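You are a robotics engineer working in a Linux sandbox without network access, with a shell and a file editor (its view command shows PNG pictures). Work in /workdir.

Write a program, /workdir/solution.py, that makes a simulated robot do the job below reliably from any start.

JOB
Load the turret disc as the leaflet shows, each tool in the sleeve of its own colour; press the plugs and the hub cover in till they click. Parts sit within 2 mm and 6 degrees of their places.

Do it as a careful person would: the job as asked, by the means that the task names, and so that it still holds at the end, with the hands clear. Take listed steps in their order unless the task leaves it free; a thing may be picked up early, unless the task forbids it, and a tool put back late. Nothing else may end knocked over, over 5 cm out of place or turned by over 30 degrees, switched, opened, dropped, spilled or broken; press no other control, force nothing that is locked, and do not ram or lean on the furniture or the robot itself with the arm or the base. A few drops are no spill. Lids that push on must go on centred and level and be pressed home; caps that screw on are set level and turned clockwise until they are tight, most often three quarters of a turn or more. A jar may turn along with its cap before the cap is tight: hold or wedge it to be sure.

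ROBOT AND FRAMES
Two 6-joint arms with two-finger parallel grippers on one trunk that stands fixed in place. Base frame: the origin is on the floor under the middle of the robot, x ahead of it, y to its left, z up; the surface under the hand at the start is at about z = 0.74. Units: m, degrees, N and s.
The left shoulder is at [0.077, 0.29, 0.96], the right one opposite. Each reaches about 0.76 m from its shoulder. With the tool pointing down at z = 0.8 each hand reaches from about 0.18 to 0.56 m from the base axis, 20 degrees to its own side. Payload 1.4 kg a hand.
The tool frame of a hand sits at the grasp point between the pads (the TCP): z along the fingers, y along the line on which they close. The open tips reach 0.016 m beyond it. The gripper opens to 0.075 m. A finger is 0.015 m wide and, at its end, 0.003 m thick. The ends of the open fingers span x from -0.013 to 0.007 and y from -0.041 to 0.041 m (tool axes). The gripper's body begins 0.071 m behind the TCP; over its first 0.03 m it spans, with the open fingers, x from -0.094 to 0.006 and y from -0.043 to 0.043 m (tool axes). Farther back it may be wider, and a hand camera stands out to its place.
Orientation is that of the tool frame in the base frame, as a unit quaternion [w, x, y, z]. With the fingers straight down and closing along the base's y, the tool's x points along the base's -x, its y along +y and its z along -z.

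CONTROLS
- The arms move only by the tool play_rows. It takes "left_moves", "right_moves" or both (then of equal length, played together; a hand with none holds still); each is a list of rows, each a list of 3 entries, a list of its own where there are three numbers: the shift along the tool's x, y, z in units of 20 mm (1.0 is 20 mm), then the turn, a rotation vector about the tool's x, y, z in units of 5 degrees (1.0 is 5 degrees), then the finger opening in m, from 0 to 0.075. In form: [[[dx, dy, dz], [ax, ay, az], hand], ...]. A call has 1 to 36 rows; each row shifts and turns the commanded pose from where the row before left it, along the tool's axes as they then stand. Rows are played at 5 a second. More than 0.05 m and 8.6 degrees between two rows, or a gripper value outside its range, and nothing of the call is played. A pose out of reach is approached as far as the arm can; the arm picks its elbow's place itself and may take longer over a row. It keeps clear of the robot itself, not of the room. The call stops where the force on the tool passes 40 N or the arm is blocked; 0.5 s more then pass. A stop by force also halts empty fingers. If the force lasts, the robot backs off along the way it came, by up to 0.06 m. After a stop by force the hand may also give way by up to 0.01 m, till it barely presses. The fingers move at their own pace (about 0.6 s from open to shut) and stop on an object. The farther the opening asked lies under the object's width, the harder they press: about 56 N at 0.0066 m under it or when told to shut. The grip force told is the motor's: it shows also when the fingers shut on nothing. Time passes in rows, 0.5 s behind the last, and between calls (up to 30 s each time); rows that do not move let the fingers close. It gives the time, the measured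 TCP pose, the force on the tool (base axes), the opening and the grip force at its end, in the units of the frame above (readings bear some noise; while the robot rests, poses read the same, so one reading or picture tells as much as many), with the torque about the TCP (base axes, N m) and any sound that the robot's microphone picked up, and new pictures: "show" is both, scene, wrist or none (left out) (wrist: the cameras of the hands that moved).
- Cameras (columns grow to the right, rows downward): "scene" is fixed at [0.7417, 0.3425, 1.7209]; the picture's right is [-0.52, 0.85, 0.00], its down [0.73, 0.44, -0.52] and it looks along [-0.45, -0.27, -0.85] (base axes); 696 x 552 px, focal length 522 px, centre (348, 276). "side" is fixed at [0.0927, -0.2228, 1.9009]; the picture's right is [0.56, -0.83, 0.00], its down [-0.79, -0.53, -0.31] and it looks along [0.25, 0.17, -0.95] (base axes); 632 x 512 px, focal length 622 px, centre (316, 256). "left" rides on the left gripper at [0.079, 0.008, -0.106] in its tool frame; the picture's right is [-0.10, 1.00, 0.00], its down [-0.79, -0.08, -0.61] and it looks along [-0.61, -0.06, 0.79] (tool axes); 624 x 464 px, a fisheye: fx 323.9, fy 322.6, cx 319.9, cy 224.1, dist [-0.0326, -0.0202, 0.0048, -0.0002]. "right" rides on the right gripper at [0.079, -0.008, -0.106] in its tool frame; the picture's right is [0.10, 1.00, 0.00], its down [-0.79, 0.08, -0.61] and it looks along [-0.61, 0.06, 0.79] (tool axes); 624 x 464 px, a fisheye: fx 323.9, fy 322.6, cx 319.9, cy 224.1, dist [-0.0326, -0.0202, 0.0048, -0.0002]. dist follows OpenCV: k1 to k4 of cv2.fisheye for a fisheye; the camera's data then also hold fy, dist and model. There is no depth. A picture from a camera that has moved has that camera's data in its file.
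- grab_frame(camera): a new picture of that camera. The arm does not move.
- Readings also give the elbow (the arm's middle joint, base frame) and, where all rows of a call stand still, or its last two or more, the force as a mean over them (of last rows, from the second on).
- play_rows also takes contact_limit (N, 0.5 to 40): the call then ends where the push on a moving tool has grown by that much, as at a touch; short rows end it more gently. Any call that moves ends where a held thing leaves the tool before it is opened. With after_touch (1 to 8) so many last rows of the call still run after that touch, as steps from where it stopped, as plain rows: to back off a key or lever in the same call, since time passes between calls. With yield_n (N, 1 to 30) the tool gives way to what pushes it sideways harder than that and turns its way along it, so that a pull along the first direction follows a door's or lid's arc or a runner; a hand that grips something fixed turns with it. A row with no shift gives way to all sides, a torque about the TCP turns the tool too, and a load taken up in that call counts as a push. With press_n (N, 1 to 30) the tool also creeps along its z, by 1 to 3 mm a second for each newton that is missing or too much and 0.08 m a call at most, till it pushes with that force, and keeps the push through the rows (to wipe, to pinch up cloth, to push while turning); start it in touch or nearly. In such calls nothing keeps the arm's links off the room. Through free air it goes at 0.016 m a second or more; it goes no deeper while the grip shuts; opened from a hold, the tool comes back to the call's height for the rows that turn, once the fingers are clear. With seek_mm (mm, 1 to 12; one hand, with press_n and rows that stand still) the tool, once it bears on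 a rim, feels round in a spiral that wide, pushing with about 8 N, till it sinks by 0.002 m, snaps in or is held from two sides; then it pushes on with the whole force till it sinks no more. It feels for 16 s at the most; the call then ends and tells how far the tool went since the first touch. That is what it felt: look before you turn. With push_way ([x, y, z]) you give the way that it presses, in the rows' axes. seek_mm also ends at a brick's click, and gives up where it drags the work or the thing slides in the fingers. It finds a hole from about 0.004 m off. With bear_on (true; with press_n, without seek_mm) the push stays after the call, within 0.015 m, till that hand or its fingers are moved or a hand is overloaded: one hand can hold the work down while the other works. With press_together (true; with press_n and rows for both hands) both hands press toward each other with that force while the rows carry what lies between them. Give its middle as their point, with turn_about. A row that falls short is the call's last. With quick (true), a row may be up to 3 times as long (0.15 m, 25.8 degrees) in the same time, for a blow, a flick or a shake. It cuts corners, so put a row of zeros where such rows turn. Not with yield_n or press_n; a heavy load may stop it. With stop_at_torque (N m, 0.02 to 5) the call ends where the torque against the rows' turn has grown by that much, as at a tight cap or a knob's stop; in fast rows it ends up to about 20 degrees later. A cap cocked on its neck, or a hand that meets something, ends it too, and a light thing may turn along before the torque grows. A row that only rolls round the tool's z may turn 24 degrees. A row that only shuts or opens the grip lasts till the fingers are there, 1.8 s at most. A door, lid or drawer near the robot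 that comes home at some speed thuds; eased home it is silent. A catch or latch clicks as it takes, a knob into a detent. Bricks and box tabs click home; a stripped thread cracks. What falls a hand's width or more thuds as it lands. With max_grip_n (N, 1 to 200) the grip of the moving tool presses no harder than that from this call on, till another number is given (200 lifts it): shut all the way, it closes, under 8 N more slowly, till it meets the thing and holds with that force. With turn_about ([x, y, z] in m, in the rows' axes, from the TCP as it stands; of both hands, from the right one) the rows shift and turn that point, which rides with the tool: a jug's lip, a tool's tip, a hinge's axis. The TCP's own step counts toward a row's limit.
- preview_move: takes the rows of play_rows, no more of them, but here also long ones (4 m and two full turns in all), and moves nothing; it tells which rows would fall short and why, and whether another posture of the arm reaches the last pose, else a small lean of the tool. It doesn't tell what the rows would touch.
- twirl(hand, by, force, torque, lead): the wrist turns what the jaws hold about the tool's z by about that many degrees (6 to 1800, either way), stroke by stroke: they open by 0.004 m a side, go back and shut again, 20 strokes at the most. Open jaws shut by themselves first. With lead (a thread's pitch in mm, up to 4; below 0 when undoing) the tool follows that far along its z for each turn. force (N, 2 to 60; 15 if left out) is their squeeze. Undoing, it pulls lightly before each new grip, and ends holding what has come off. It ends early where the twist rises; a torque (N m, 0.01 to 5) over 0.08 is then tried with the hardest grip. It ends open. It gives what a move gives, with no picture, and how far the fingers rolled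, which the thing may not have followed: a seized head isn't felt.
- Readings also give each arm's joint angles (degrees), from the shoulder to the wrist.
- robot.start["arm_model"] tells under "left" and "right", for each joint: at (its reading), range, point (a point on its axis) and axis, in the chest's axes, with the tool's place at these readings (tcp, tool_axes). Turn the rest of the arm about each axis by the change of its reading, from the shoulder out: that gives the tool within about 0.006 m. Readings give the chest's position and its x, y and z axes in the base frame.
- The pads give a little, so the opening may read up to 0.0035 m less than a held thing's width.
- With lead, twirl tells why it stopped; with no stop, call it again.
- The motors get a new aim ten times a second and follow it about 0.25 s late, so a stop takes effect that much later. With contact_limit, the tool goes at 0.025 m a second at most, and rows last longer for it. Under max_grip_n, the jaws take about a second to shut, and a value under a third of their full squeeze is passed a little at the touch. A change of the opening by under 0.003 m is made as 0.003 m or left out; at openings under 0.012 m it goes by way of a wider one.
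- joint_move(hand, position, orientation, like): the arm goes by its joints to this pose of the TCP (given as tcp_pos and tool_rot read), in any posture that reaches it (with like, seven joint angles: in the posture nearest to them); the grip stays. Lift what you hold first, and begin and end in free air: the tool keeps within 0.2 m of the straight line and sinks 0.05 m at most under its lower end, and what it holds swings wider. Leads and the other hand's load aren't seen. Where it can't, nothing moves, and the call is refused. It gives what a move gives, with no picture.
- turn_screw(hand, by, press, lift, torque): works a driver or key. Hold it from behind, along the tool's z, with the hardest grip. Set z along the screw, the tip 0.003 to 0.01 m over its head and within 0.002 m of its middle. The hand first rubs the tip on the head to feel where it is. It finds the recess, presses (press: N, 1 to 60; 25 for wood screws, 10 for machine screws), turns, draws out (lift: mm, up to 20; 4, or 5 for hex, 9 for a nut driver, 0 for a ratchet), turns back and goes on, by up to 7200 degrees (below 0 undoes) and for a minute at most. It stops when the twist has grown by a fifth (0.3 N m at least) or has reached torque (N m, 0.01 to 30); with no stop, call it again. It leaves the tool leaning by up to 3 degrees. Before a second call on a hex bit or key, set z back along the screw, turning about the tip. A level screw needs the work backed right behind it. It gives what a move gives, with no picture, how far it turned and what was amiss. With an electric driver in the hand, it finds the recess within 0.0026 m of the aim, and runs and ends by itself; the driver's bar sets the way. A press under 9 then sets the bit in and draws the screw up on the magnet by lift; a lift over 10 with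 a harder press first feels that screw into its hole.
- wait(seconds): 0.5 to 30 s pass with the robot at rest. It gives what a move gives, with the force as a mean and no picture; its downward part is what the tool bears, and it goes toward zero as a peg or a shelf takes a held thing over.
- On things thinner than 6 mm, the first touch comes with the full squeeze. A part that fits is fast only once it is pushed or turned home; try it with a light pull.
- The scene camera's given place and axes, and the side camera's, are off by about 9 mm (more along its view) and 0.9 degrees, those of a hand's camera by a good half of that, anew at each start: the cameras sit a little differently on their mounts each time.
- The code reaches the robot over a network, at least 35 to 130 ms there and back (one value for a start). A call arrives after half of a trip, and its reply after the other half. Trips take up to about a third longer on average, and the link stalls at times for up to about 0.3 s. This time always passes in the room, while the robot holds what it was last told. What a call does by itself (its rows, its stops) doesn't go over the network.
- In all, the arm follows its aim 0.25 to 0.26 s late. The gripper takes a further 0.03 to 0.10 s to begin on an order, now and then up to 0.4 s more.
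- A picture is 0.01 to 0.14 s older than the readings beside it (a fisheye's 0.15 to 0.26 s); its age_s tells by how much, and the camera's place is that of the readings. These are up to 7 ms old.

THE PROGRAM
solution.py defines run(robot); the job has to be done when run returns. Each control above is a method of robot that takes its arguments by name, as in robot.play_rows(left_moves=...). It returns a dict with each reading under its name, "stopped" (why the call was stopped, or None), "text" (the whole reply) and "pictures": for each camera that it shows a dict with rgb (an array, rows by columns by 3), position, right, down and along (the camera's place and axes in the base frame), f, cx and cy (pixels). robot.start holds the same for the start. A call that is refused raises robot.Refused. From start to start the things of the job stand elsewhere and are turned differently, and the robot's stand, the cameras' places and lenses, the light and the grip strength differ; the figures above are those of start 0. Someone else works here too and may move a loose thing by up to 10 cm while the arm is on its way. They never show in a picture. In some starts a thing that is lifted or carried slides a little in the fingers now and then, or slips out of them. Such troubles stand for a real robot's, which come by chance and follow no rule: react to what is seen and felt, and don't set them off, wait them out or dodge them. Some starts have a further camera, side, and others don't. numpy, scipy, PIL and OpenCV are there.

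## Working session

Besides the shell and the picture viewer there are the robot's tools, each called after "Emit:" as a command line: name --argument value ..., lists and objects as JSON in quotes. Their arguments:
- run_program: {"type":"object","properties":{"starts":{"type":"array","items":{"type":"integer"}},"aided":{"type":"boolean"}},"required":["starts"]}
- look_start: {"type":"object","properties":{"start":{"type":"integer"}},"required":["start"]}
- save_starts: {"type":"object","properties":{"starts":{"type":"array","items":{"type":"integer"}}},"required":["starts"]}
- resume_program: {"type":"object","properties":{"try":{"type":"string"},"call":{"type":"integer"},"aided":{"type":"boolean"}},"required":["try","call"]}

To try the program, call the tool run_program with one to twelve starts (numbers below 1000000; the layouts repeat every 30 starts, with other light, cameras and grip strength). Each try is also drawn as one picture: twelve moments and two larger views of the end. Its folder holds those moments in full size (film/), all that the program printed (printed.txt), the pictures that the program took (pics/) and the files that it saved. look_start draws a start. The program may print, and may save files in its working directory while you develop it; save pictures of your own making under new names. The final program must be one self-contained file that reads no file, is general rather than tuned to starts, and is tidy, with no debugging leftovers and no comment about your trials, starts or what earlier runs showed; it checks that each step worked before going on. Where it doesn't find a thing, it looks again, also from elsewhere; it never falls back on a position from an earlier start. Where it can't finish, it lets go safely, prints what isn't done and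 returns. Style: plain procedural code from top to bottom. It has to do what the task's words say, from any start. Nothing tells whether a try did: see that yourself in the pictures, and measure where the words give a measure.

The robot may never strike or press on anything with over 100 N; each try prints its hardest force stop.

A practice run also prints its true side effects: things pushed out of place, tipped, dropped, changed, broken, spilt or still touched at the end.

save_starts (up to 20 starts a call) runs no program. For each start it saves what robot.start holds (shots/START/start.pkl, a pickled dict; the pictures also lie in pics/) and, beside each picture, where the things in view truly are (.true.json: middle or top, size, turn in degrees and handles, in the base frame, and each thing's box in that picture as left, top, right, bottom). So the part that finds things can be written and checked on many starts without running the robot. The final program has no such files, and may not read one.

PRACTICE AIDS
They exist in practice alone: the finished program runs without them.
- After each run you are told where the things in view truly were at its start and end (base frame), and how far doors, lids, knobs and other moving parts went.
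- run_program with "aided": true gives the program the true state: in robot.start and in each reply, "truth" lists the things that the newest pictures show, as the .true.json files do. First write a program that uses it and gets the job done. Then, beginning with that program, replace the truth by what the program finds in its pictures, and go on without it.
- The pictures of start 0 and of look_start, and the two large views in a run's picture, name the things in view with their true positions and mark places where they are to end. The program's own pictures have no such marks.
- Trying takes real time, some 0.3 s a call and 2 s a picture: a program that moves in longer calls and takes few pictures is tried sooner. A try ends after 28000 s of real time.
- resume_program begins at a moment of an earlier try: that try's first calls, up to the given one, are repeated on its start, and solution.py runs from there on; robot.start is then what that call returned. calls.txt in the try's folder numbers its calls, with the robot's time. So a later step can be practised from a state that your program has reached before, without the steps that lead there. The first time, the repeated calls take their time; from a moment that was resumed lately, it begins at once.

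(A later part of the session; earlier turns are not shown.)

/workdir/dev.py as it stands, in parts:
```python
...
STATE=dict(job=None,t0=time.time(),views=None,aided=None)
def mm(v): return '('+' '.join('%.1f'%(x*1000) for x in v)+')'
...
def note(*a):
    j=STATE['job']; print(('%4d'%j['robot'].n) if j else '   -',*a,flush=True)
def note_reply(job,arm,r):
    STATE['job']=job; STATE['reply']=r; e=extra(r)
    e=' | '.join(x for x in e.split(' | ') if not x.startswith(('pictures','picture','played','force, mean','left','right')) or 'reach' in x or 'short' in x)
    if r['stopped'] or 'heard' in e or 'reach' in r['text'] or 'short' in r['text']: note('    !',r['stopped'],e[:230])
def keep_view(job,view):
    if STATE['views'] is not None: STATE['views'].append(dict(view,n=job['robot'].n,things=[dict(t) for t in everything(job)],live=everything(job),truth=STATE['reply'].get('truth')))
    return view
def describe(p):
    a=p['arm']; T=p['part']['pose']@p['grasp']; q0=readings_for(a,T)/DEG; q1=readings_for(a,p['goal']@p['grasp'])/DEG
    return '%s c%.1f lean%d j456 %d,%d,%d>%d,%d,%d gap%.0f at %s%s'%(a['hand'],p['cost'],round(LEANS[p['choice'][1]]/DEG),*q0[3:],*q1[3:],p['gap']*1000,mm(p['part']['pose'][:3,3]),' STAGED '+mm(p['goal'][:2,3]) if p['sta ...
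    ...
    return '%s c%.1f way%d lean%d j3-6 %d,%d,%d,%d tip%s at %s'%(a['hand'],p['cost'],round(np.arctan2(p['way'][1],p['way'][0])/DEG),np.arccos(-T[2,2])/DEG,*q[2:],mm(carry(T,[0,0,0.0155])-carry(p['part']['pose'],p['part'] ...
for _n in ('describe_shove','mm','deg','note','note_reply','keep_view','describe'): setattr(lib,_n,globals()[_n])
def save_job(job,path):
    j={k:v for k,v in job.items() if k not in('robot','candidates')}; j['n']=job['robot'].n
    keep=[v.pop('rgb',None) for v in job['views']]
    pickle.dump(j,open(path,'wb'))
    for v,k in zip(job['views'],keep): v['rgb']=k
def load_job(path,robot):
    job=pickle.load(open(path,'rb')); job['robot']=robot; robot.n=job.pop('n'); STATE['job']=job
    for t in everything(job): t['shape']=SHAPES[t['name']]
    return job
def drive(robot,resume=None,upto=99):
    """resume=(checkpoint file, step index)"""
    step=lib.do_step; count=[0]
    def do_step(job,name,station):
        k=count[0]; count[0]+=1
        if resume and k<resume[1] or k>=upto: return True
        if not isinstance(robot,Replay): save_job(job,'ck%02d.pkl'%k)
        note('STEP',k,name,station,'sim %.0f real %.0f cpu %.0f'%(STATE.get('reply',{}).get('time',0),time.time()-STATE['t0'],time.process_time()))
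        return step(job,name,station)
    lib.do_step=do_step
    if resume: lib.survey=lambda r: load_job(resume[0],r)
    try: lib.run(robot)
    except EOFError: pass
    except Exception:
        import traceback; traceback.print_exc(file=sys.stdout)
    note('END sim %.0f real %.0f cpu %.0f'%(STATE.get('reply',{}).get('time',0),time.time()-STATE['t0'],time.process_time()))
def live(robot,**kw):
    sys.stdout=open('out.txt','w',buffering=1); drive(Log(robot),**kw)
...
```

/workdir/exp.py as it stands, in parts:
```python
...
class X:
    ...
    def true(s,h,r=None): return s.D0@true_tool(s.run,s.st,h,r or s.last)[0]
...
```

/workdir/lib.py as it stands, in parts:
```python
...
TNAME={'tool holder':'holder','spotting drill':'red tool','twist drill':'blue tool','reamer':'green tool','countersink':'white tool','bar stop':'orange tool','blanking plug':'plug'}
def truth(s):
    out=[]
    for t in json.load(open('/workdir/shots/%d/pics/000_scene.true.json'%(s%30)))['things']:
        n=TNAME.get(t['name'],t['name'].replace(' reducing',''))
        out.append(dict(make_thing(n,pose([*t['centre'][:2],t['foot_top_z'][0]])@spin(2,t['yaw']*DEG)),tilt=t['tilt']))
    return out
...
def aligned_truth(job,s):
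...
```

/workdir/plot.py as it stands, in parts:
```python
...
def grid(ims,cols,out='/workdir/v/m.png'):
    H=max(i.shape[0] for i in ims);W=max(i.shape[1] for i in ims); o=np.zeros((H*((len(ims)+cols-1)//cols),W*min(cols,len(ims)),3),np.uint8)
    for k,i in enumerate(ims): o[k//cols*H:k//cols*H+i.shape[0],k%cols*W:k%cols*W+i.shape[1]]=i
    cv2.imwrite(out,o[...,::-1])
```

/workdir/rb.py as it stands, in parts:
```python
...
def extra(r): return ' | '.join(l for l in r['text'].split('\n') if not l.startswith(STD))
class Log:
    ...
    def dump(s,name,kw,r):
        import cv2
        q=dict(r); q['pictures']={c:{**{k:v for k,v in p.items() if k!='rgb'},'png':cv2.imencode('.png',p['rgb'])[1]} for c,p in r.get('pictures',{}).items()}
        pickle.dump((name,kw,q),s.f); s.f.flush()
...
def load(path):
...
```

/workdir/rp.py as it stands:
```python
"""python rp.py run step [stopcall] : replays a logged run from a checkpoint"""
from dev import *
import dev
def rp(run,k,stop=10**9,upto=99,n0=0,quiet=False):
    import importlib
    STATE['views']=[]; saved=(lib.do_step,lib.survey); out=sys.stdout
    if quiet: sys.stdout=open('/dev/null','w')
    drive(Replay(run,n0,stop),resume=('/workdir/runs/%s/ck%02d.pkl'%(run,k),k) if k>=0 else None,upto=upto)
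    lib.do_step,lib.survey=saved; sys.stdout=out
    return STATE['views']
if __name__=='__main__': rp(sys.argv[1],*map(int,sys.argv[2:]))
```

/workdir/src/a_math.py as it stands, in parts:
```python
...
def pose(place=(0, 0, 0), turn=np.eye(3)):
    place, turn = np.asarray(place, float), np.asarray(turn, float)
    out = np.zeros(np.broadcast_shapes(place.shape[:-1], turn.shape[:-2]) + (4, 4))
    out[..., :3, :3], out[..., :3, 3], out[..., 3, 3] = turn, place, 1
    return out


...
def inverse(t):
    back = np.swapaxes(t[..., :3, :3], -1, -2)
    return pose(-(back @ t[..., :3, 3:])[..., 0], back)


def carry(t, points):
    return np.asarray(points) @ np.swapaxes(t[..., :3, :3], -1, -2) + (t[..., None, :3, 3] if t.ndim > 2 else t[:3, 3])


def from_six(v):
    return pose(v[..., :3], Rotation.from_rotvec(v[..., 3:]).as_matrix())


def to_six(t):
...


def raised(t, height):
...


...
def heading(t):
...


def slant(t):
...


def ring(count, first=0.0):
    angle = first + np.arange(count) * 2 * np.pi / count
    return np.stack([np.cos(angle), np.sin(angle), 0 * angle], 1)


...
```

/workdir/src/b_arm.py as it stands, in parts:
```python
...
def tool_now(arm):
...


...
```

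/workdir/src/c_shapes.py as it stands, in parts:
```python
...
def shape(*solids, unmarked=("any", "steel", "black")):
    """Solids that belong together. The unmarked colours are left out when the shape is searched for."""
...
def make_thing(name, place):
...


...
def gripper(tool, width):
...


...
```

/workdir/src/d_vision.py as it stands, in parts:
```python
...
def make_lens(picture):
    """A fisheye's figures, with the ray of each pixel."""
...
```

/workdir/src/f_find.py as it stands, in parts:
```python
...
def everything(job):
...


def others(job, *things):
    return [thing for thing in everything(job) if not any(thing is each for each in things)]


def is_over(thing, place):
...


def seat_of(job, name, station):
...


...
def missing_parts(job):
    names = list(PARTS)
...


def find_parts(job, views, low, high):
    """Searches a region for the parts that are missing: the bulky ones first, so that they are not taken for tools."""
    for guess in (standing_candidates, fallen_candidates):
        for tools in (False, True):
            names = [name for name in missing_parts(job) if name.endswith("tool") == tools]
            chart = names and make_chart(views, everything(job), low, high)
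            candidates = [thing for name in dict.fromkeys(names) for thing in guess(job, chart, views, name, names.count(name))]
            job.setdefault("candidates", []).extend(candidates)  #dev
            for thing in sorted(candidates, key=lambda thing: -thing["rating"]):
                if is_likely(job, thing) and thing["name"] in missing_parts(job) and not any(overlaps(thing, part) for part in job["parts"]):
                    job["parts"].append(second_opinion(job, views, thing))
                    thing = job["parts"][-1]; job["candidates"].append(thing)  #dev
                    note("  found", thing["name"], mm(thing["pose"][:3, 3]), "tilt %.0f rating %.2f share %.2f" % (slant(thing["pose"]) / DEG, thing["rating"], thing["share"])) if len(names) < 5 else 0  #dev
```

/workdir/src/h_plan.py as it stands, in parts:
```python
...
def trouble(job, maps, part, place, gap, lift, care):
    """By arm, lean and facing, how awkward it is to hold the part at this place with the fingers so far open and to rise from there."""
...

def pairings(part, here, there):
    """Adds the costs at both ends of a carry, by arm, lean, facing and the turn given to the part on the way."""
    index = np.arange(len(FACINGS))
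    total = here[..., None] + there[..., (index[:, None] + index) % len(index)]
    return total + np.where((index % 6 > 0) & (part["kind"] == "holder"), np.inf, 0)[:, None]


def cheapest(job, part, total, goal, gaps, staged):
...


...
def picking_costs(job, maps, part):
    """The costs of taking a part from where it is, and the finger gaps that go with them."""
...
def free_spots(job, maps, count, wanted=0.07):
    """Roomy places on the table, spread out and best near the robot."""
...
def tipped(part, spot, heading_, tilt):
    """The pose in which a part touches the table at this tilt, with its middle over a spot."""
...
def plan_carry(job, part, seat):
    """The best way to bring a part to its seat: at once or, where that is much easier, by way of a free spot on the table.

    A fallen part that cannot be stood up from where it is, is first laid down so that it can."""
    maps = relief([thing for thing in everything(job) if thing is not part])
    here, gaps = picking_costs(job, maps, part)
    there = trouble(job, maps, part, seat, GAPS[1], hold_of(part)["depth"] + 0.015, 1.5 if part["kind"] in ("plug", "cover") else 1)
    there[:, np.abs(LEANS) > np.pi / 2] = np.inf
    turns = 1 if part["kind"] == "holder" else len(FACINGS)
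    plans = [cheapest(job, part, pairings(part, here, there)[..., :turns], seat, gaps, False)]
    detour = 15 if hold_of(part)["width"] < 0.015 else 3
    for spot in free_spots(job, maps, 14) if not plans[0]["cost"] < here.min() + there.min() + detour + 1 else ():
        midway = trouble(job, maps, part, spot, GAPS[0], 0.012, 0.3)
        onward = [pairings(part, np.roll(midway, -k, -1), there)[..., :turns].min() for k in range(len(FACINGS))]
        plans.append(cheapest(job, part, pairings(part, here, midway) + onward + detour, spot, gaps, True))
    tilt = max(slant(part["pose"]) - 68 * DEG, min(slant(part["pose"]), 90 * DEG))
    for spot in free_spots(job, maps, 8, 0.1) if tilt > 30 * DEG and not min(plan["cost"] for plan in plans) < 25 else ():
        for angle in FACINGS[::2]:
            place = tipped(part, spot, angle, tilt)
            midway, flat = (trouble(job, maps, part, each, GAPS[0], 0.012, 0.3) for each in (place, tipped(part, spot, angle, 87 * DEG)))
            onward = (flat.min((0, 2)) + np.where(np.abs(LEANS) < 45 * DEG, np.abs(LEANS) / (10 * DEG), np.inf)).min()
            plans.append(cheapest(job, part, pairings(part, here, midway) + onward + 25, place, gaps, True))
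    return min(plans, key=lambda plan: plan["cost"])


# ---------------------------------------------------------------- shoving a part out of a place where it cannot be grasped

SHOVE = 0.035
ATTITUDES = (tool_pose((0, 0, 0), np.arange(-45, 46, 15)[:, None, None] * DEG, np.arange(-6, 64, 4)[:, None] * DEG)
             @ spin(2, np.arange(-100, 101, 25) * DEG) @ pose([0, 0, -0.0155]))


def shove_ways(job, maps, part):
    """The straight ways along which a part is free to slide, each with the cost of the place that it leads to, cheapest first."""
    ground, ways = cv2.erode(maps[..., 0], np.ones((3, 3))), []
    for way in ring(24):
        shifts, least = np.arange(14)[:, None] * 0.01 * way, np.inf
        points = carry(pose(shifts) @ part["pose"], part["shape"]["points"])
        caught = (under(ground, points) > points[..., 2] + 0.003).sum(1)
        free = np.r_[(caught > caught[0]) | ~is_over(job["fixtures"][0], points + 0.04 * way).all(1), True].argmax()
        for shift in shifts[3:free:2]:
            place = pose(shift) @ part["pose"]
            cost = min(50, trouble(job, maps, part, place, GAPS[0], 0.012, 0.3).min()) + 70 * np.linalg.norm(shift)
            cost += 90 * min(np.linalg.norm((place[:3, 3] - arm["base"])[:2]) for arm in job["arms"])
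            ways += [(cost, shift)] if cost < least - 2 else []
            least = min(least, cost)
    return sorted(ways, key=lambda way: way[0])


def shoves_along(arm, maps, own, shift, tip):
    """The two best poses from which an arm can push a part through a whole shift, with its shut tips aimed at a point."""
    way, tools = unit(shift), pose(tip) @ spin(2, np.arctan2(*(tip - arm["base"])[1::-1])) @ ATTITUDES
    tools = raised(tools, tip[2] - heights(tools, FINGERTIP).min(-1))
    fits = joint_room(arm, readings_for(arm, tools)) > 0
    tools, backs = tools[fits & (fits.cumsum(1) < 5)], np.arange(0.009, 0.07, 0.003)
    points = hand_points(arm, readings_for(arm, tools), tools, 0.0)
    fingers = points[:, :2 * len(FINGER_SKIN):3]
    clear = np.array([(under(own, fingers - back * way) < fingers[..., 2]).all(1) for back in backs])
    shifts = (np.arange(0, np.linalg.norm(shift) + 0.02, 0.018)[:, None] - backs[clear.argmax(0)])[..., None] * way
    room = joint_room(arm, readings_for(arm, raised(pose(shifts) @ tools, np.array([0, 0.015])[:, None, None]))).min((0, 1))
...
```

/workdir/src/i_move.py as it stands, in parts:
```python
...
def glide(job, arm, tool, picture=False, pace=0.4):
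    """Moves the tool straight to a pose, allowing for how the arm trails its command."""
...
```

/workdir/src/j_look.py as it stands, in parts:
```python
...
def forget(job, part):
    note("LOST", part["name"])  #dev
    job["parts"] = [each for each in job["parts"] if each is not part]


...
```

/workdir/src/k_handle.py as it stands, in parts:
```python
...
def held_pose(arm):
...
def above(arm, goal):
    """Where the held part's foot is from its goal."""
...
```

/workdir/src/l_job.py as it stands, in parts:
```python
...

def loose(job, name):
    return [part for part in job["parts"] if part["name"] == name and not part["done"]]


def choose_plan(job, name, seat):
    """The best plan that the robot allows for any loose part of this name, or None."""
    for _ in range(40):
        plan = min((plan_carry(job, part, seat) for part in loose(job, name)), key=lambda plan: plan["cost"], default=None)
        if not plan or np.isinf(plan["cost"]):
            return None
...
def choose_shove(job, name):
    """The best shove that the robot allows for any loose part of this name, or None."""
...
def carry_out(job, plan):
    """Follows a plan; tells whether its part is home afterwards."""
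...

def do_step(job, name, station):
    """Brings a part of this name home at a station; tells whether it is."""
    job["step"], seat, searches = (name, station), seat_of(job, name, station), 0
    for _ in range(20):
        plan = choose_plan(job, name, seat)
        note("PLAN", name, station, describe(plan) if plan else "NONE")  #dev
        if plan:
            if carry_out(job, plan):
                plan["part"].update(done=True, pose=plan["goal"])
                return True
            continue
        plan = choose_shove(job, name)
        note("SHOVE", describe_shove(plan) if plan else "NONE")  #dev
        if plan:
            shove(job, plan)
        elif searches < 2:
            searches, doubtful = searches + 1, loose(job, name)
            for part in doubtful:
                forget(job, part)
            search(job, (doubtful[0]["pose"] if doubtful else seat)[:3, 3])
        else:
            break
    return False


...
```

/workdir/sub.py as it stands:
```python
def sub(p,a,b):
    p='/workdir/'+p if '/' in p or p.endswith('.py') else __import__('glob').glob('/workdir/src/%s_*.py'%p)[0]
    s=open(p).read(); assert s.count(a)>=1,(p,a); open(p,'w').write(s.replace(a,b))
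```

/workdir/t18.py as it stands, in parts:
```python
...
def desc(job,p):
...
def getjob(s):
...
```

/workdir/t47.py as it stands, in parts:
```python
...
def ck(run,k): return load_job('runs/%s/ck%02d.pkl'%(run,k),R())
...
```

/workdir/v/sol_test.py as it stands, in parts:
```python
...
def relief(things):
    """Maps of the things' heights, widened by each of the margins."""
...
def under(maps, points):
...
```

```bash
cd /workdir && export OMP_NUM_THREADS=1 OPENBLAS_NUM_THREADS=1 && cat > t56.py <<'E'
from t47 import *
for k in (0,1,2,4,5,6,8):
    job=ck('030_start28',k)
    p=min(job['parts'],key=lambda p:np.linalg.norm(p['pose'][:2,3]-[0.567,0.065]))
    c=picking_costs(job,relief(others(job,p)),p)[0]; print(k,round(heading(p['pose'])/DEG),c[...,::6].min((1,2)),'\n',c.min(1).round(0))
E
python t56.py 2>&1 | tail -30
```

```text
0 -43 [9.189 5.763] 
 [[inf inf  9.  1.  1.  5.  9. inf inf inf inf inf inf inf inf inf inf inf inf inf inf 19. inf inf]
 [inf inf inf  9.  5.  5.  6. 18. inf inf inf inf inf inf inf inf inf inf inf inf inf inf inf inf]]
1 -43 [11.075  5.763] 
 [[inf inf  9.  1.  1.  5. 11. inf inf inf inf inf inf inf inf inf inf inf inf inf inf 19. inf inf]
 [inf inf inf  9.  5.  5.  6. 18. inf inf inf inf inf inf inf inf inf inf inf inf inf inf inf inf]]
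2 -43 [11.366  5.763] 
 [[inf inf  9.  1.  1.  5. 11. inf inf inf inf inf inf inf inf inf inf inf inf inf inf 20. inf inf]
 [inf inf inf  9.  5.  5.  6. 18. inf inf inf inf inf inf inf inf inf inf inf inf inf inf inf inf]]
4 -43 [11.11   5.763] 
 [[inf inf  9.  1.  1.  5. 11. inf inf inf inf inf inf inf inf inf inf inf inf inf inf 19. inf inf]
 [inf inf inf  9.  5.  5.  6. 18. inf inf inf inf inf inf inf inf inf inf inf inf inf inf inf inf]]
5 -43 [24.441  5.763] 
 [[inf inf 10.  2.  1.  5. 24. inf inf inf inf inf inf inf inf inf inf inf inf inf inf 20. inf inf]
 [inf inf inf inf 13.  5.  6. 21. inf inf inf inf inf inf inf inf inf inf inf inf inf inf inf inf]]
6 -43 [inf inf] 
 [[inf inf 10.  2.  1.  5. inf inf inf inf inf inf inf inf inf inf inf inf inf inf inf 19. inf inf]
 [inf inf inf inf 13.  5. inf inf inf inf inf inf inf inf inf inf inf inf inf inf inf inf inf inf]]
8 -43 [inf inf] 
 [[inf inf 10.  2.  1.  5. inf inf inf inf inf inf inf inf inf inf inf inf inf inf inf 19. inf inf]
 [inf inf inf inf 13.  5. inf inf inf inf inf inf inf inf inf inf inf inf inf inf inf inf inf inf]]
```

```bash
cd /workdir && cat t35.py t18.py t54.py; ls v/job*.pkl | wc -l; ls runs/030_start27 runs/028_start21 | tr '\n' ' '; du -sh runs/*/ | sort -h | tail -3
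```

```text
"""random fallen poses: can the planner recover?"""
from t18 import *
rng=np.random.default_rng(int(sys.argv[1])); N=int(sys.argv[2])
TILT={'sleeve':[82,82,82,180],'tool':[90],'plug':[50,130,180],'cover':[180],'holder':[75,180]}
res=[]
for it in range(N):
    s=rng.choice([0,1,2,3,4,5,6,7,8,9,14,17]); job=getjob(s); k=rng.integers(9,19) if rng.random()<0.8 else rng.integers(0,9)
    for name,st in STEPS[:k]:
        p=[p for p in job['parts'] if p['name']==name and not p['done']][0]; p.update(done=True,pose=seat_of(job,name,st))
    name,st=STEPS[k]; part=[p for p in job['parts'] if p['name']==name and not p['done']][0]; seat=seat_of(job,name,st)
    maps=relief(others(job,part)); tilt=rng.choice(TILT[part['kind']]) if name not in('white tool','orange tool') else 85
    for tr in range(200):
        u=rng.random()**2; xy=(part['pose'][:2,3]*(1-u)+seat[:2,3]*u)+rng.normal(size=2)*0.04
        P=tipped(part,pose([*xy,TABLE]),rng.random()*6.283,tilt*DEG); pts=carry(P,part['shape']['points'])
        if (under(maps,pts)[:,0]<TABLE+0.001).all() and is_over(job['fixtures'][0],pts).all(): break
    part['pose']=P; gap=(under(maps,pts)<TABLE+0.001).all(0).sum(); t=time.time()
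    p,out=legs(job,[part],seat); ok=np.isfinite(p['cost']) and not p['staged']; res.append(ok)
    print(s,name,tilt,xy.round(2),'margin',gap,'OK' if ok else 'FAIL','%.1fs'%(time.time()-t),' | '.join(out))
print(np.mean(res))
from dev import *
import os
def desc(job,p):
    a=p['arm']; T=p['part']['pose']@p['grasp']; q0=readings_for(a,T)/DEG; G=p['goal']@p['grasp']; q1=readings_for(a,G)/DEG
    return '%s c%.1f l%d w%d>%d j56 %d,%d>%d,%d%s'%(a['hand'][0],p['cost'],round(LEANS[p['choice'][1]]/DEG),np.arccos(min(1,-T[2,2]))/DEG*-np.sign(T[2,0]),np.arccos(min(1,-G[2,2]))/DEG*-np.sign(G[2,0]),q0[4],q0[5],q1[4],q1[5],' g' if p['gap']<0.006 else '')
def getjob(s):
    job=pickle.load(open('v/job%d.pkl'%s,'rb'))
    for t in everything(job): t['shape']=SHAPES[t['name']]
    return job
def legs(job,c,seat):
    out=[]
    for leg in range(4):
        p=min((plan_carry(job,x,seat) for x in c),key=lambda p:p['cost'])
        if np.isinf(p['cost']): out.append('NO WAY %s'%p['part']['pose'][:2,3]); p['part']['pose']=seat; break
        out.append(desc(job,p)); p['part']['pose']=p['goal']; c=[p['part']]
        if not p['staged']: break
    return p,out
if __name__=='__main__':
  for s in map(int,sys.argv[1:]):
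    job=getjob(s); t=time.time(); print('== layout',s,job['disc']['pose'][:2,3])
    for name,k in STEPS:
        seat=seat_of(job,name,k); c=[p for p in job['parts'] if p['name']==name and not p['done']]
        if not c: continue
        p,out=legs(job,c,seat); p['part']['done']=True
        if len(out)>1 or p['cost']>float(os.environ.get('V',0)): print('  %-14s'%name,k,' | '.join(out))
    print('  %.0f s'%(time.time()-t))
from t47 import *
from t18 import legs
from mksearch import load_find
def simulate(job,part,seat,say=print):
    for k in range(8):
        p=plan_carry(job,part,seat)
        if np.isfinite(p['cost']): p,out=legs(job,[part],seat); say('   '+' | '.join(out)); return np.isfinite(p['cost']) and not p['staged'],k
        t=time.time(); S=plan_shoves(job,part)
        if not S: say('   no shove'); return False,k
        say('   SHOVE '+describe_shove(S[0])+' %d plans %.0fs'%(len(S),time.time()-t)); part['pose']=pose(S[0]['way']*0.025)@part['pose']
    return False,k
if __name__=='__main__':
    job=ck('028_start21',3); simulate(job,loose(job,'plug')[0],seat_of(job,'plug',7))
    job,V,low,high=load_find('ds/find_028_start26_382.pkl'); find_parts(job,V,low,high); simulate(job,job['parts'][-1],seat_of(job,'white sleeve',4))
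16
runs/028_start21: calls.txt ck00.pkl ck01.pkl ck02.pkl ck03.pkl film.png out.txt printed.txt solution.py  runs/030_start27: calls.txt ck00.pkl film.png out.txt printed.txt solution.py 212M	runs/028_start25/
212M	runs/030_start29/
212M	runs/030_start51/
```

```bash
cd /workdir && export OMP_NUM_THREADS=1 OPENBLAS_NUM_THREADS=1 && ls runs/*/ck00.pkl | tr '\n' ' ' && cat > t57.py <<'E'
from dev import *
import os,glob
def slim(job):
    arms=[{k:v for k,v in a.items() if k not in('lens','fixes','finger_fixes')} for a in job['arms']]
    th=lambda t:{k:v for k,v in t.items() if k!='shape'}
    return dict(arms=arms,disc=th(job['disc']),fixtures=[th(t) for t in job['fixtures']],parts=[th(t) for t in job['parts']],step=None,doubted=[])
os.makedirs('lay',exist_ok=True)
src={}
for f in sorted(glob.glob('runs/*/ck00.pkl')): src[int(f.split('start')[1].split('/')[0])%30]=f
for f in glob.glob('v/job*.pkl'): src[int(f[5:-4])]=f
for s,f in sorted(src.items()):
    job=pickle.load(open(f,'rb')); pickle.dump(slim(job),open('lay/job%d.pkl'%s,'wb')); print(s,len(job['parts']),end='; ')
print('absent',[s for s in range(30) if s not in src])
E
python t57.py; du -sh lay ds shots v runs
```

```text
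runs/024_start2/ck00.pkl runs/024_start8/ck00.pkl runs/025_start0/ck00.pkl runs/025_start1/ck00.pkl runs/025_start2/ck00.pkl runs/025_start3/ck00.pkl runs/025_start4/ck00.pkl runs/025_start8/ck00.pkl runs/027_start10/ck00.pkl runs/027_start11/ck00.pkl runs/027_start12/ck00.pkl runs/027_start13/ck00.pkl runs/027_start15/ck00.pkl runs/027_start16/ck00.pkl runs/027_start18/ck00.pkl runs/027_start7/ck00.pkl runs/028_start19/ck00.pkl runs/028_start20/ck00.pkl runs/028_start21/ck00.pkl runs/028_start22/ck00.pkl runs/028_start23/ck00.pkl runs/028_start24/ck00.pkl runs/028_start25/ck00.pkl runs/028_start26/ck00.pkl runs/030_start27/ck00.pkl runs/030_start28/ck00.pkl runs/030_start29/ck00.pkl runs/030_start40/ck00.pkl runs/030_start51/ck00.pkl runs/030_start52/ck00.pkl runs/030_start54/ck00.pkl runs/030_start56/ck00.pkl 0 19; 1 19; 2 19; 3 19; 4 19; 5 19; 6 19; 7 19; 8 19; 9 19; 10 19; 11 19; 12 19; 13 19; 14 19; 15 18; 16 18; 17 19; 18 19; 19 19; 20 19; 21 19; 22 19; 23 19; 24 19; 25 19; 26 19; 27 19; 28 19; 29 19; absent []
364K	lay
92M	ds
166M	shots
454M	v
4.6G	runs
```

```bash
cd /workdir && export OMP_NUM_THREADS=1 OPENBLAS_NUM_THREADS=1 && find runs -name 'ck*.pkl' ! -path '*030_start28*' -delete && rm -f v/job*.pkl && du -sh runs v && python - <<'E'
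from sub import sub
sub('t18.py',"'v/job%d.pkl'","'lay/job%d.pkl'")
sub('dev.py','''    keep=[v.pop('rgb',None) for v in job['views']]
    pickle.dump(j,open(path,'wb'))
    for v,k in zip(job['views'],keep): v['rgb']=k
def load_job(path,robot):
    job=pickle.load(open(path,'rb')); job['robot']=robot; robot.n=job.pop('n'); STATE['job']=job
''','''    class P(pickle.Pickler):
        def persistent_id(s,o):
            if isinstance(o,np.ndarray) and o.ndim==3 and o.shape[0]>400 or isinstance(o,dict) and 'solids' in o: return 0
    P(open(path,'wb')).dump(j)
def load_job(path,robot):
    class U(pickle.Unpickler):
        def persistent_load(s,i): return None
    job=U(open(path,'rb')).load(); job['robot']=robot; robot.n=job.pop('n'); STATE['job']=job
    for a in job['arms']:
        L=a['lens']; L['rays']=make_lens(dict(f=L['focal'][0],fy=L['focal'][1],cx=L['centre'][0],cy=L['centre'][1],dist=L['bend'][:-1][::-1],rgb=np.zeros((*L['valid'].shape,3),np.uint8)))['rays']
    for v in job['views']: v['hand']=gripper(v['tool'],v['width'])
''')
sub('h','''def pairings(part, here, there):
    """Adds the costs at both ends of a carry, by arm, lean, facing and the turn given to the part on the way."""
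    index = np.arange(len(FACINGS))
    total = here[..., None] + there[..., (index[:, None] + index) % len(index)]
    return total + np.where((index % 6 > 0) & (part["kind"] == "holder"), np.inf, 0)[:, None]
''','''def face_on(part, costs):
    """Rules out the facings that would take a square holder by its edges."""
    return np.where((np.arange(len(FACINGS)) % 6 > 0) & (part["kind"] == "holder"), np.inf, costs)


def pairings(part, here, there):
    """Adds the costs at both ends of a carry, by arm, lean, facing and the turn given to the part on the way."""
    index = np.arange(len(FACINGS))
    return face_on(part, here)[..., None] + there[..., (index[:, None] + index) % len(index)]
''')
sub('h','''    return min(plans, key=lambda plan: plan["cost"])


# ---------------------------------------------------------------- shoving''','''    return min(plans, key=lambda plan: plan["cost"])


def plan_aside(job, part):
    """The best way to stand a part on a free spot well away from where it is."""
    maps = relief(others(job, part))
    here, gaps = picking_costs(job, maps, part)
    spots = [spot for spot in free_spots(job, maps, 14) if distance(spot, part["pose"]) > 0.1]
    return min((cheapest(job, part, pairings(part, here, trouble(job, maps, part, spot, GAPS[0], 0.012, 0.3)), spot, gaps, True)
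                for spot in spots), key=lambda plan: plan["cost"])


def gets_shut_in(job, part):
    """Whether a part near the disc will be hard to take once the parts that go in before it are seated."""
    last = max(k for k, (name, _) in enumerate(STEPS) if name == part["name"])
    seated = [make_thing(name, seat_of(job, name, station)) for name, station in STEPS[:last]]
    now, later = (face_on(part, picking_costs(job, relief(others(job, part) + extra), part)[0]).min() for extra in ([], seated))
    return later > max(12, now + 5)


def in_the_way(job, part, seat, cost):
    """The fewest loose parts without which a part could be brought to its seat at much less than this cost."""
    def cost_without(things):
        return plan_carry(dict(job, parts=without(job["parts"], things)), part, seat)["cost"]

    def nearness(thing):
        return min(distance(thing["pose"], place) for place in (part["pose"], seat))

    near = sorted((thing for thing in without(loose(job), [part]) if nearness(thing) < 0.16), key=nearness)
    least = cost_without(near)
    for thing in near[::-1] if least + 10 < cost else ():
        if cost_without(without(near, [thing])) < least + 4:
            near = without(near, [thing])
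    return near if least + 10 < cost else []


# ---------------------------------------------------------------- shoving''')
sub('a','''def ring(''','''def distance(a, b):
    """How far apart two poses are, seen from above."""
    return np.linalg.norm((a - b)[:2, 3])


def ring(''')
sub('f','''def others(job, *things):
    return [thing for thing in everything(job) if not any(thing is each for each in things)]
''','''def without(things, absent):
    return [thing for thing in things if not any(thing is each for each in absent)]


def others(job, *things):
    return without(everything(job), things)


def loose(job, name=None):
    return [part for part in job["parts"] if name in (None, part["name"]) and not part["done"]]
''')
sub('l','''def loose(job, name):
    return [part for part in job["parts"] if part["name"] == name and not part["done"]]


def choose_plan(job, name, seat):
    """The best plan that the robot allows for any loose part of this name, or None."""
    for _ in range(40):
        plan = min((plan_carry(job, part, seat) for part in loose(job, name)), key=lambda plan: plan["cost"], default=None)
''','''def choose_plan(job, parts, seat=None):
    """The best plan that the robot allows for taking one of these parts to a seat, or else just aside; None if there is none."""
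    for _ in range(40):
        plans = [plan_aside(job, part) if seat is None else plan_carry(job, part, seat) for part in parts]
        plan = min(plans, key=lambda plan: plan["cost"], default=None)
''')
sub('l','''def do_step(job, name, station):''','''def fetch_early(job):
    """Stands aside the parts behind the disc that could not be reached when their turn comes."""
    for _ in range(3):
        plan = choose_plan(job, [part for part in loose(job) if distance(part["pose"], job["disc"]["pose"]) < 0.23 and gets_shut_in(job, part)])
        if not plan:
            break
        note("EARLY", plan["part"]["name"], describe(plan))  #dev
        carry_out(job, plan)


def next_plan(job, name, seat):
    """A plan for a part of this name or, where that is hard, for one that stands in its way; None if there is neither."""
    plan = choose_plan(job, loose(job, name), seat)
    if plan and plan["cost"] < 16:
        return plan
    hindrances = [thing for part in loose(job, name) for thing in in_the_way(job, part, seat, plan["cost"] if plan else np.inf)]
    note("  in the way", [thing["name"] for thing in hindrances], describe(plan) if plan else "")  #dev
    return choose_plan(job, hindrances) or plan


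def do_step(job, name, station):''')
sub('l','''    for _ in range(20):
        plan = choose_plan(job, name, seat)
        note("PLAN", name, station,''','''    fetch_early(job)
    for _ in range(20):
        plan = next_plan(job, name, seat)
        note("PLAN", plan["part"]["name"] if plan else name, station,''')
E
cat > t58.py <<'E'
"""offline kinematic simulation of the whole decision logic"""
from t18 import *
lib.is_allowed=lambda *a: True
lib.note=lambda *a: None
def run_step(job,name,st,out):
    seat=seat_of(job,name,st)
    for k in range(3):
        p=choose_plan(job,[x for x in loose(job) if distance(x['pose'],job['disc']['pose'])<0.23 and gets_shut_in(job,x)])
        if not p: break
        out.append('EARLY %s %s '%(p['part']['name'],p['part']['pose'][:2,3])+desc(job,p)); p['part']['pose']=p['goal']
    return finish(job,name,seat,out)
def finish(job,name,seat,out):
    for k in range(10):
        p=next_plan(job,name,seat)
        if p:
            out.append(('' if p['part']['name']==name else 'BLOCKER '+p['part']['name']+' ')+('LAY ' if slant(p['goal'])>0.1 else '')+desc(job,p)); p['part']['pose']=p['goal']
            if not p['staged']: p['part']['done']=True; return p['cost']
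        else:
            p=choose_shove(job,name)
            if not p: out.append('NO WAY'); return None
            out.append('SHOVE c%.0f'%p['cost']); p['part']['pose']=pose(p['way']*0.025)@p['part']['pose']
if __name__=='__main__':
  for s in map(int,sys.argv[1:]):
    job=getjob(s); t=time.time(); print('== layout',s,job['disc']['pose'][:2,3])
    for name,k in STEPS:
        if not loose(job,name): continue
        out=[]; c=run_step(job,name,k,out)
        if c is None or any(w in ' '.join(out) for w in('EARLY','BLOCKER','SHOVE','LAY')) or max(float(o.split(' c')[-1].split()[0]) for o in out)>9: print('  %-14s'%name,k,' | '.join(out))
    print('  %.0f s'%(time.time()-t),flush=True)
E
(timeout 570 python t58.py 28 21 24 26 22 27 > v/a.txt 2>&1 & timeout 570 python t58.py 11 10 13 15 16 29 > v/b.txt 2>&1; wait; cat v/a.txt v/b.txt | cut -c1-260)
```

```text
450M	runs
16M	v
== layout 28 [ 0.426 -0.   ]
  cover          None EARLY holder [0.563 0.067] r c7.6 l38 w38>38 j56 9,6>19,20 | l c2.3 l14 w14>14 j56 -12,-108>0,-6
  27 s
== layout 21 [ 0.476 -0.048]
  plug           7 SHOVE c89 | SHOVE c67 | l c10.6 l32 w31>32 j56 -20,-34>4,7 g
  53 s
== layout 24 [0.467 0.115]
  plug           7 l c10.4 l50 w49>49 j56 29,29>-3,-1 | l c0.2 l2 w1>1 j56 0,11>0,-4
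  16 s
== layout 26 [0.482 0.048]
  holder         0 l c13.1 l56 w55>56 j56 25,18>0,0 | r c0.7 l8 w7>7 j56 0,-6>5,38
  21 s
== layout 22 [0.428 0.094]
  24 s
== layout 27 [0.423 0.056]
  21 s
== layout 11 [ 0.479 -0.055]
  holder         0 NO WAY
  39 s
== layout 10 [0.419 0.108]
  25 s
== layout 13 [ 0.398 -0.04 ]
  26 s
== layout 15 [0.379 0.064]
  24 s
== layout 16 [0.384 0.083]
  17 s
== layout 29 [ 0.426 -0.004]
  24 s
```

```bash
cd /workdir && export OMP_NUM_THREADS=1 OPENBLAS_NUM_THREADS=1 && grep -E 'PLAN|NONE|Not done|LOST' runs/027_start11/out.txt | cut -c1-150 | head -20; cat > t59.py <<'E'
from t58 import *
def mapimg(job,parts=(),box=(0.1,-0.7,1.0,0.7),S=1):
    m=relief(everything(job))[...,0]; a=((np.array(box).reshape(2,2)-MAP_CORNER)/CELL).astype(int)
    im=cv2.applyColorMap(np.clip((m-TABLE)*2000,0,255).astype(np.uint8),cv2.COLORMAP_VIRIDIS)[...,::-1].copy()
    for p in parts:
        for c in ((carry(p['pose'],p['shape']['points'])[:,:2]-MAP_CORNER)/CELL).astype(int): im[c[0],c[1]]=(255,60,60)
    return cv2.resize(im[a[0,0]:a[1,0],a[0,1]:a[1,1]][::-1,::-1],None,fx=S,fy=S,interpolation=cv2.INTER_NEAREST)
if __name__=='__main__':
    job=getjob(11); T=aligned_truth(job,11); T0=truth(11)
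    print([mm(t['pose'][:3,3])+'%.0f'%(heading(t['pose'])/DEG) for t in T0 if t['name']=='holder'])
    for p in loose(job,'holder'):
        c=picking_costs(job,relief(others(job,p)),p)[0]; print(mm(p['pose'][:3,3]),round(heading(p['pose'])/DEG),face_on(p,c).min((1,2)),c.min((1,2)),[round(np.linalg.norm((p['pose'][:3,3]-a['base'])[:2]),3) for a in job['arms']])
    grid([mapimg(job,loose(job,'holder'))],1)
E
python t59.py
```

```text
  24 PLAN cover None right c0.3 lean8 j456 -69,-1,1>-31,-1,1 gap8 at (319.7 -147.5 740.2)
  48 PLAN plug 5 left c2.9 lean26 j456 -86,0,-3>-48,2,0 gap8 at (349.5 49.5 740.3)
  89 PLAN plug 2 right c1.1 lean2 j456 -25,0,102>-30,0,37 gap8 at (309.4 153.8 740.2)
 123 PLAN plug 7 left c0.8 lean8 j456 -65,-4,-57>-33,0,-6 gap8 at (325.1 236.1 740.2)
 125 LOST plug
 135 PLAN plug 7 left c1.0 lean2 j456 -60,0,-95>-21,1,-20 gap8 at (316.2 140.7 740.1)
 163 PLAN holder 4 right c5.6 lean32 j456 -29,-31,-65>-59,-16,-23 gap8 at (378.0 153.9 740.5)
 186 PLAN holder 3 left c4.3 lean8 j456 -59,7,36>-54,1,-1 gap8 at (346.0 364.7 740.5) STAGED (320.0 50.0)
 208 PLAN holder 3 right c0.9 lean14 j456 -56,-2,-5>-35,4,24 gap8 at (321.4 48.8 740.0)
 233 PLAN holder 1 left c2.2 lean26 j456 -83,3,2>-52,3,3 gap8 at (399.8 232.7 740.3)
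 257 PLAN holder 6 left c1.3 lean14 j456 -53,13,48>-26,-10,-57 gap8 at (437.5 392.8 740.4)
 286 PLAN holder 0 left c5.7 lean32 j456 -57,4,3>-60,9,12 gap8 at (627.4 132.9 740.1) STAGED (360.0 -190.0)
 311 PLAN holder 0 right c0.6 lean2 j456 -54,-2,-56>-36,0,51 gap8 at (359.4 -191.6 740.0)
 332 PLAN white sleeve 4 right c2.5 lean26 j456 -89,-3,-2>-45,0,5 gap8 at (401.6 -271.3 740.0)
 357 PLAN green sleeve 3 right c2.9 lean-4 j456 -57,-4,97>-19,-4,109 gap8 at (297.2 -59.0 740.2)
 379 PLAN blue sleeve 1 right c1.5 lean20 j456 -48,-3,-1>-59,0,3 gap8 at (589.6 -408.0 740.1)
 399 PLAN orange sleeve 6 right c2.3 lean26 j456 -51,1,9>-51,1,7 gap8 at (596.2 -521.3 740.1)
 402 LOST orange sleeve
 410 PLAN orange sleeve 6 right c2.3 lean26 j456 -54,1,9>-52,0,7 gap8 at (595.0 -519.6 740.0)
 412 LOST orange sleeve
['(395.0 237.0 740.0)-99', '(340.0 369.0 740.0)52', '(375.0 157.0 740.0)-10', '(431.0 398.0 740.0)-116', '(624.0 141.0 740.0)78']
(627.1 132.9 740.1) 77 [1.116   inf] [1.116 9.169] [np.float64(0.591), np.float64(0.713)]
(436.9 392.4 740.5) -116 [0.143   inf] [0.063   inf] [np.float64(0.388), np.float64(0.788)]
(378.1 154.2 740.5) -11 [0.076 0.773] [0.058 0.66 ] [np.float64(0.35), np.float64(0.554)]
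(344.7 363.9 740.6) 51 [0.168 7.354] [0.059 6.45 ] [np.float64(0.292), np.float64(0.722)]
(730.0 58.6 725.1) 178 [inf inf] [inf inf] [np.float64(0.712), np.float64(0.76)]
```

View /workdir/v/m.png

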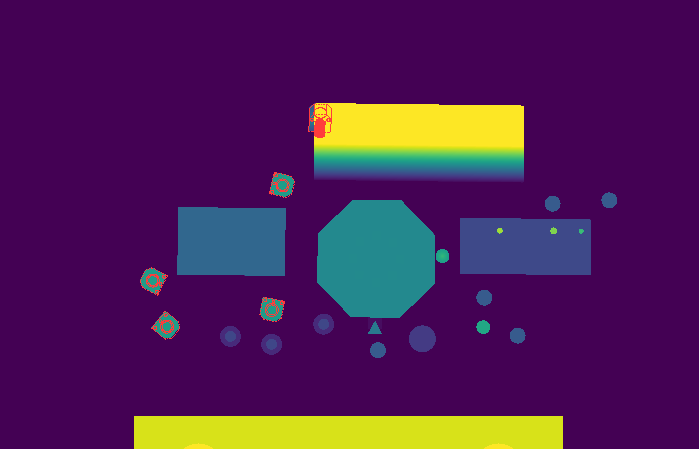

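```bash
cd /workdir && export OMP_NUM_THREADS=1 OPENBLAS_NUM_THREADS=1 && diff -rq v/src_030 src; diff v/src_030/f_find.py src/f_find.py | head -30; grep -c second_opinion src/f_find.py; cat > t60.py <<'E'
from t58 import *
for s in range(30):
    job=getjob(s); T=aligned_truth(job,s); ch=[]
    for name in dict.fromkeys(t['name'] for t in T):
        if name=='plug': continue
        for u in [t for t in T if t['name']==name]:
            if not any(distance(u['pose'],p['pose'])<0.035 for p in loose(job,name)):
                bad=[p for p in loose(job,name) if not any(distance(t['pose'],p['pose'])<0.035 for t in T if t['name']==name)]
                job['parts']=without(job['parts'],bad[:1])+[make_thing(name,u['pose'])]; ch.append(name)
    if ch or len(job['parts'])!=19: print(s,ch,missing_parts(job))
    for t in everything(job): t.pop('shape')
    pickle.dump(job,open('lay/job%d.pkl'%s,'wb'))
E
python t60.py
```

```text
Files v/src_030/a_math.py and src/a_math.py differ
Files v/src_030/f_find.py and src/f_find.py differ
Files v/src_030/h_plan.py and src/h_plan.py differ
Files v/src_030/l_job.py and src/l_job.py differ
11a12,15
> def without(things, absent):
>     return [thing for thing in things if not any(thing is each for each in absent)]
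> 
> 
13c17,21
<     return [thing for thing in everything(job) if not any(thing is each for each in things)]
---
>     return without(everything(job), things)
> 
> 
> def loose(job, name=None):
>     return [part for part in job["parts"] if name in (None, part["name"]) and not part["done"]]
2
11 ['holder'] []
15 ['white tool'] []
16 ['white tool'] []
```

```bash
cd /workdir && export OMP_NUM_THREADS=1 OPENBLAS_NUM_THREADS=1 && cat > t61.py <<'E'
"""random fallen poses: can the planner recover?  t61.py first last"""
from t58 import *
TILT={'sleeve':[82,82,82,180],'tool':[90],'plug':[47,134,180],'cover':[180,0],'holder':[90]}
def case(seed):
    rng=np.random.default_rng(seed); s=int(rng.integers(30)); job=getjob(s); k=rng.integers(4,19) if rng.random()<0.88 else rng.integers(0,4)
    for name,st in STEPS[:k]:
        c=loose(job,name); c[rng.integers(len(c))].update(done=True,pose=seat_of(job,name,st))
    name,st=STEPS[k]; c=loose(job,name); part=c[rng.integers(len(c))]; seat=seat_of(job,name,st)
    for o in c:
        if o is not part: o['done']=True
    maps=relief(others(job,part)); tilt=rng.choice(TILT[part['kind']]) if name not in('white tool','orange tool') else 85
    for tr in range(400):
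        u=rng.random()*(rng.random()<0.25); xy=(part['pose'][:2,3]*(1-u)+seat[:2,3]*u)+rng.normal(size=2)*(0.035+tr*0.0002)
        P=tipped(part,pose([*xy,TABLE]),rng.random()*6.283,tilt*DEG); pts=carry(P,part['shape']['points'])
        if (under(maps,pts)[:,0]<TABLE+0.001).all() and is_over(job['fixtures'][0],pts).all(): break
    part['pose']=P; return job,part,seat,'%d L%d %s %d %s h%d'%(seed,s,name,tilt,xy.round(2),np.arctan2(P[1,2],P[0,2])/DEG)
if __name__=='__main__':
  for seed in range(*map(int,sys.argv[1:])):
    job,part,seat,txt=case(seed); out=[]; t=time.time(); c=finish(job,part['name'],seat,out)
    print(txt,'OK' if c is not None else 'FAIL','%.0fs'%(time.time()-t),' | '.join(' '.join(w for w in o.split() if not (w[0] in 'j' or ',' in w)) for o in out),flush=True)
E
(timeout 570 python t61.py 0 60 > v/a.txt 2>&1 & timeout 570 python t61.py 60 120 > v/b.txt 2>&1; wait; cat v/a.txt v/b.txt | wc -l;  cat v/a.txt v/b.txt | grep -E 'FAIL|SHOVE|BLOCKER|Error' | cut -c1-230; cat v/a.txt v/b.txt | grep -c LAY)
```

```text
120
4 L21 blue tool 90 [ 0.63 -0.33] h81 OK 29s SHOVE c59 | SHOVE c57 | SHOVE c57 | LAY r c35.3 l-94 w-4>-4 | l c10.8 l-40 w50>-40
5 L20 green tool 90 [ 0.56 -0.21] h-91 OK 25s SHOVE c86 | LAY r c41.9 l98 w7>7 g | r c12.0 l56 w-33>56
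10 L23 blue tool 90 [ 0.31 -0.09] h-33 OK 21s SHOVE c40 | LAY r c43.4 l-106 w-15>-15 g | l c10.9 l-40 w50>-40
13 L26 green tool 90 [ 0.64 -0.02] h21 OK 23s SHOVE c65 | SHOVE c59 | LAY r c36.1 l122 w31>31 | r c12.2 l56 w-33>56
14 L4 green tool 90 [ 0.58 -0.31] h113 OK 18s BLOCKER blue tool r c0.2 l8 w8>8 | LAY r c37.0 l98 w7>7 g | r c13.7 l-40 w50>-40
17 L22 green tool 90 [ 0.59 -0.35] h-97 OK 21s SHOVE c61 | SHOVE c59 | LAY r c34.9 l98 w7>7 | l c10.7 l-40 w50>-40
18 L26 white sleeve 82 [ 0.67 -0.31] h112 OK 11s BLOCKER orange tool r c2.1 l32 w31>31 | r c18.2 l-46 w38>-45 | l c3.2 l26 w25>25
50 L23 orange tool 85 [ 0.54 -0.1 ] h-144 OK 18s SHOVE c68 | r c21.3 l-58 w30>-58 g | l c0.4 l8 w7>7
52 L28 red sleeve 82 [ 0.53 -0.1 ] h179 OK 16s SHOVE c57 | LAY r c46.8 l-76 w15>6 g | r c9.5 l-28 w53>-27
67 L23 green sleeve 82 [ 0.38 -0.21] h-101 OK 20s SHOVE c38 | r c19.3 l50 w-31>49 g
69 L1 orange sleeve 82 [ 0.38 -0.32] h-76 OK 17s SHOVE c36 | r c15.7 l56 w-29>55 g | l c0.2 l8 w7>7
86 L28 red sleeve 82 [ 0.52 -0.22] h-135 OK 9s BLOCKER green tool r c0.1 l8 w8>7 | r c15.2 l-40 w43>-40
90 L19 white sleeve 82 [ 0.52 -0.7 ] h47 OK 14s SHOVE c61 | LAY r c37.3 l-76 w15>6 | r c7.7 l-28 w53>-27
104 L21 green tool 90 [ 0.6 -0.3] h-63 OK 16s BLOCKER blue tool r c0.2 l8 w8>7 | LAY r c35.8 l110 w19>19 g | r c13.0 l56 w-33>56
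105 L8 plug 134 [0.19 0.12] h-143 FAIL 73s SHOVE c25 | SHOVE c24 | SHOVE c22 | SHOVE c21 | SHOVE c20 | SHOVE c20 | SHOVE c19 | SHOVE c20 | SHOVE c20 | SHOVE c20
116 L7 holder 90 [0.45 0.05] h-15 OK 49s SHOVE c46 | SHOVE c41 | SHOVE c38 | SHOVE c36 | SHOVE c35 | SHOVE c33 | LAY r c33.2 l-88 w1>1 | r c9.9 l-34 w55>-34 | r c0.2 l2 w1>1
119 L12 blue tool 90 [ 0.42 -0.11] h0 OK 15s SHOVE c42 | LAY r c36.1 l98 w7>7 g | l c10.3 l-40 w50>-40
58
```

```bash
cd /workdir && export OMP_NUM_THREADS=1 OPENBLAS_NUM_THREADS=1 && python -c "
import json;t=json.load(open('shots/7/pics/000_scene.true.json'));print(t.keys());print([x for x in t['things'] if 'blue' in x['name']])" && python - <<'E'
from sub import sub
sub('dev.py','''    STATE['job']=job; STATE['reply']=r; e=extra(r)
''','''    STATE['job']=job; STATE['reply']=r; e=extra(r)
    if r.get('truth') and r['pictures']:
        T=r['truth']; T=T['things'] if isinstance(T,dict) else T
        STATE['truths']=(STATE.get('truths',[])+[(job['robot'].n,t) for t in T])[-300:]
''')
sub('dev.py','''def keep_view(''','''def true_state(thing):
    c=carry(thing['pose'],thing['shape']['middle'])
    T=[(n,t) for n,t in STATE.get('truths',[]) if TNAME.get(t['name'],t['name'].replace(' reducing',''))==thing['name'] and n>STATE.get('lost_at',0)]
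    if not T: return ''
    n,t=min(T,key=lambda x:np.linalg.norm(np.array(x[1]['centre'])-c))
    return ' TRUE off %s tilt %s'%(mm(np.array(t['centre'])-c),t.get('tilt'))
def mark_lost(job): STATE['lost_at']=job['robot'].n
def keep_view(''')
sub('dev.py',"for _n in ('describe_shove',","for _n in ('true_state','mark_lost','describe_shove',")
sub('dev.py','''def drive(robot,resume=None,upto=99):
    """resume=(checkpoint file, step index)"""
    step=lib.do_step; count=[0]
''','''TRAVEL=lib.travel
def drill(job,arm,tool,*a,**k):
    """recovery drill: lets go of the held part on the way"""
    rng=STATE.get('drill')
    if rng and arm['held']:
        STATE['drill']=None; now=tool_now(arm)
        if rng.random()<0.75: glide(job,arm,raised(now,rng.uniform(0.03,0.075)),pace=0.6)
        else: TRAVEL(job,arm,now@from_six(to_six(inverse(now)@tool)*rng.uniform(0.15,0.7)))
        note('DRILL',arm['held']['name'],mm(held_pose(arm)[:3,3]))
        arm['opening']=arm['width']+0.004; glide(job,arm,raised(tool_now(arm),0.025),pace=0.25); raise Dropped
    return TRAVEL(job,arm,tool,*a,**k)
lib.travel=drill
def drive(robot,resume=None,upto=99,drops=0):
    """resume=(checkpoint file, step index)"""
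    step=lib.do_step; count=[0]
''')
sub('dev.py','''        return step(job,name,station)
''','''        if not drops: return step(job,name,station)
        if station in job.setdefault('failed',[]): return True
        rng=np.random.default_rng([k,int(job['disc']['pose'][0,3]*1e7)]); STATE['drill']=rng if rng.random()<drops else None
        if not step(job,name,station): note('FAILED',name,station); job['failed'].append(station)
        return True
''')
sub('f','''thing["rating"], thing["share"])) if len(names) < 5''','''thing["rating"], thing["share"]), true_state(thing)) if len(names) < 5''')
sub('j','''    note("LOST", part["name"])  #dev''','''    note("LOST", part["name"]); mark_lost(job)  #dev''')
sub('rp.py',"def rp(run,k,stop=10**9,upto=99,n0=0,quiet=False):","def rp(run,k,stop=10**9,upto=99,n0=0,quiet=False,drops=0):")
sub('rp.py',"upto=upto)","upto=upto,drops=drops)")
E
cat > solution.py <<'E'
import sys; sys.path.insert(0,'/workdir')
import dev
def run(robot): dev.live(robot,drops=0.7)
E
cp solution.py stub_drill.py; rm -rf v/src_031; cp -r src v/src_031; python -c "import dev"
```

```text
dict_keys(['time_s', 'things'])
[{'name': 'blue reducing sleeve', 'centre': [0.402, -0.582, 0.755], 'size': [0.032, 0.032, 0.036], 'yaw': -174.0, 'tilt': 82, 'foot_top_z': [0.73, 0.78], 'box': [244, 146, 261, 165]}]
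```

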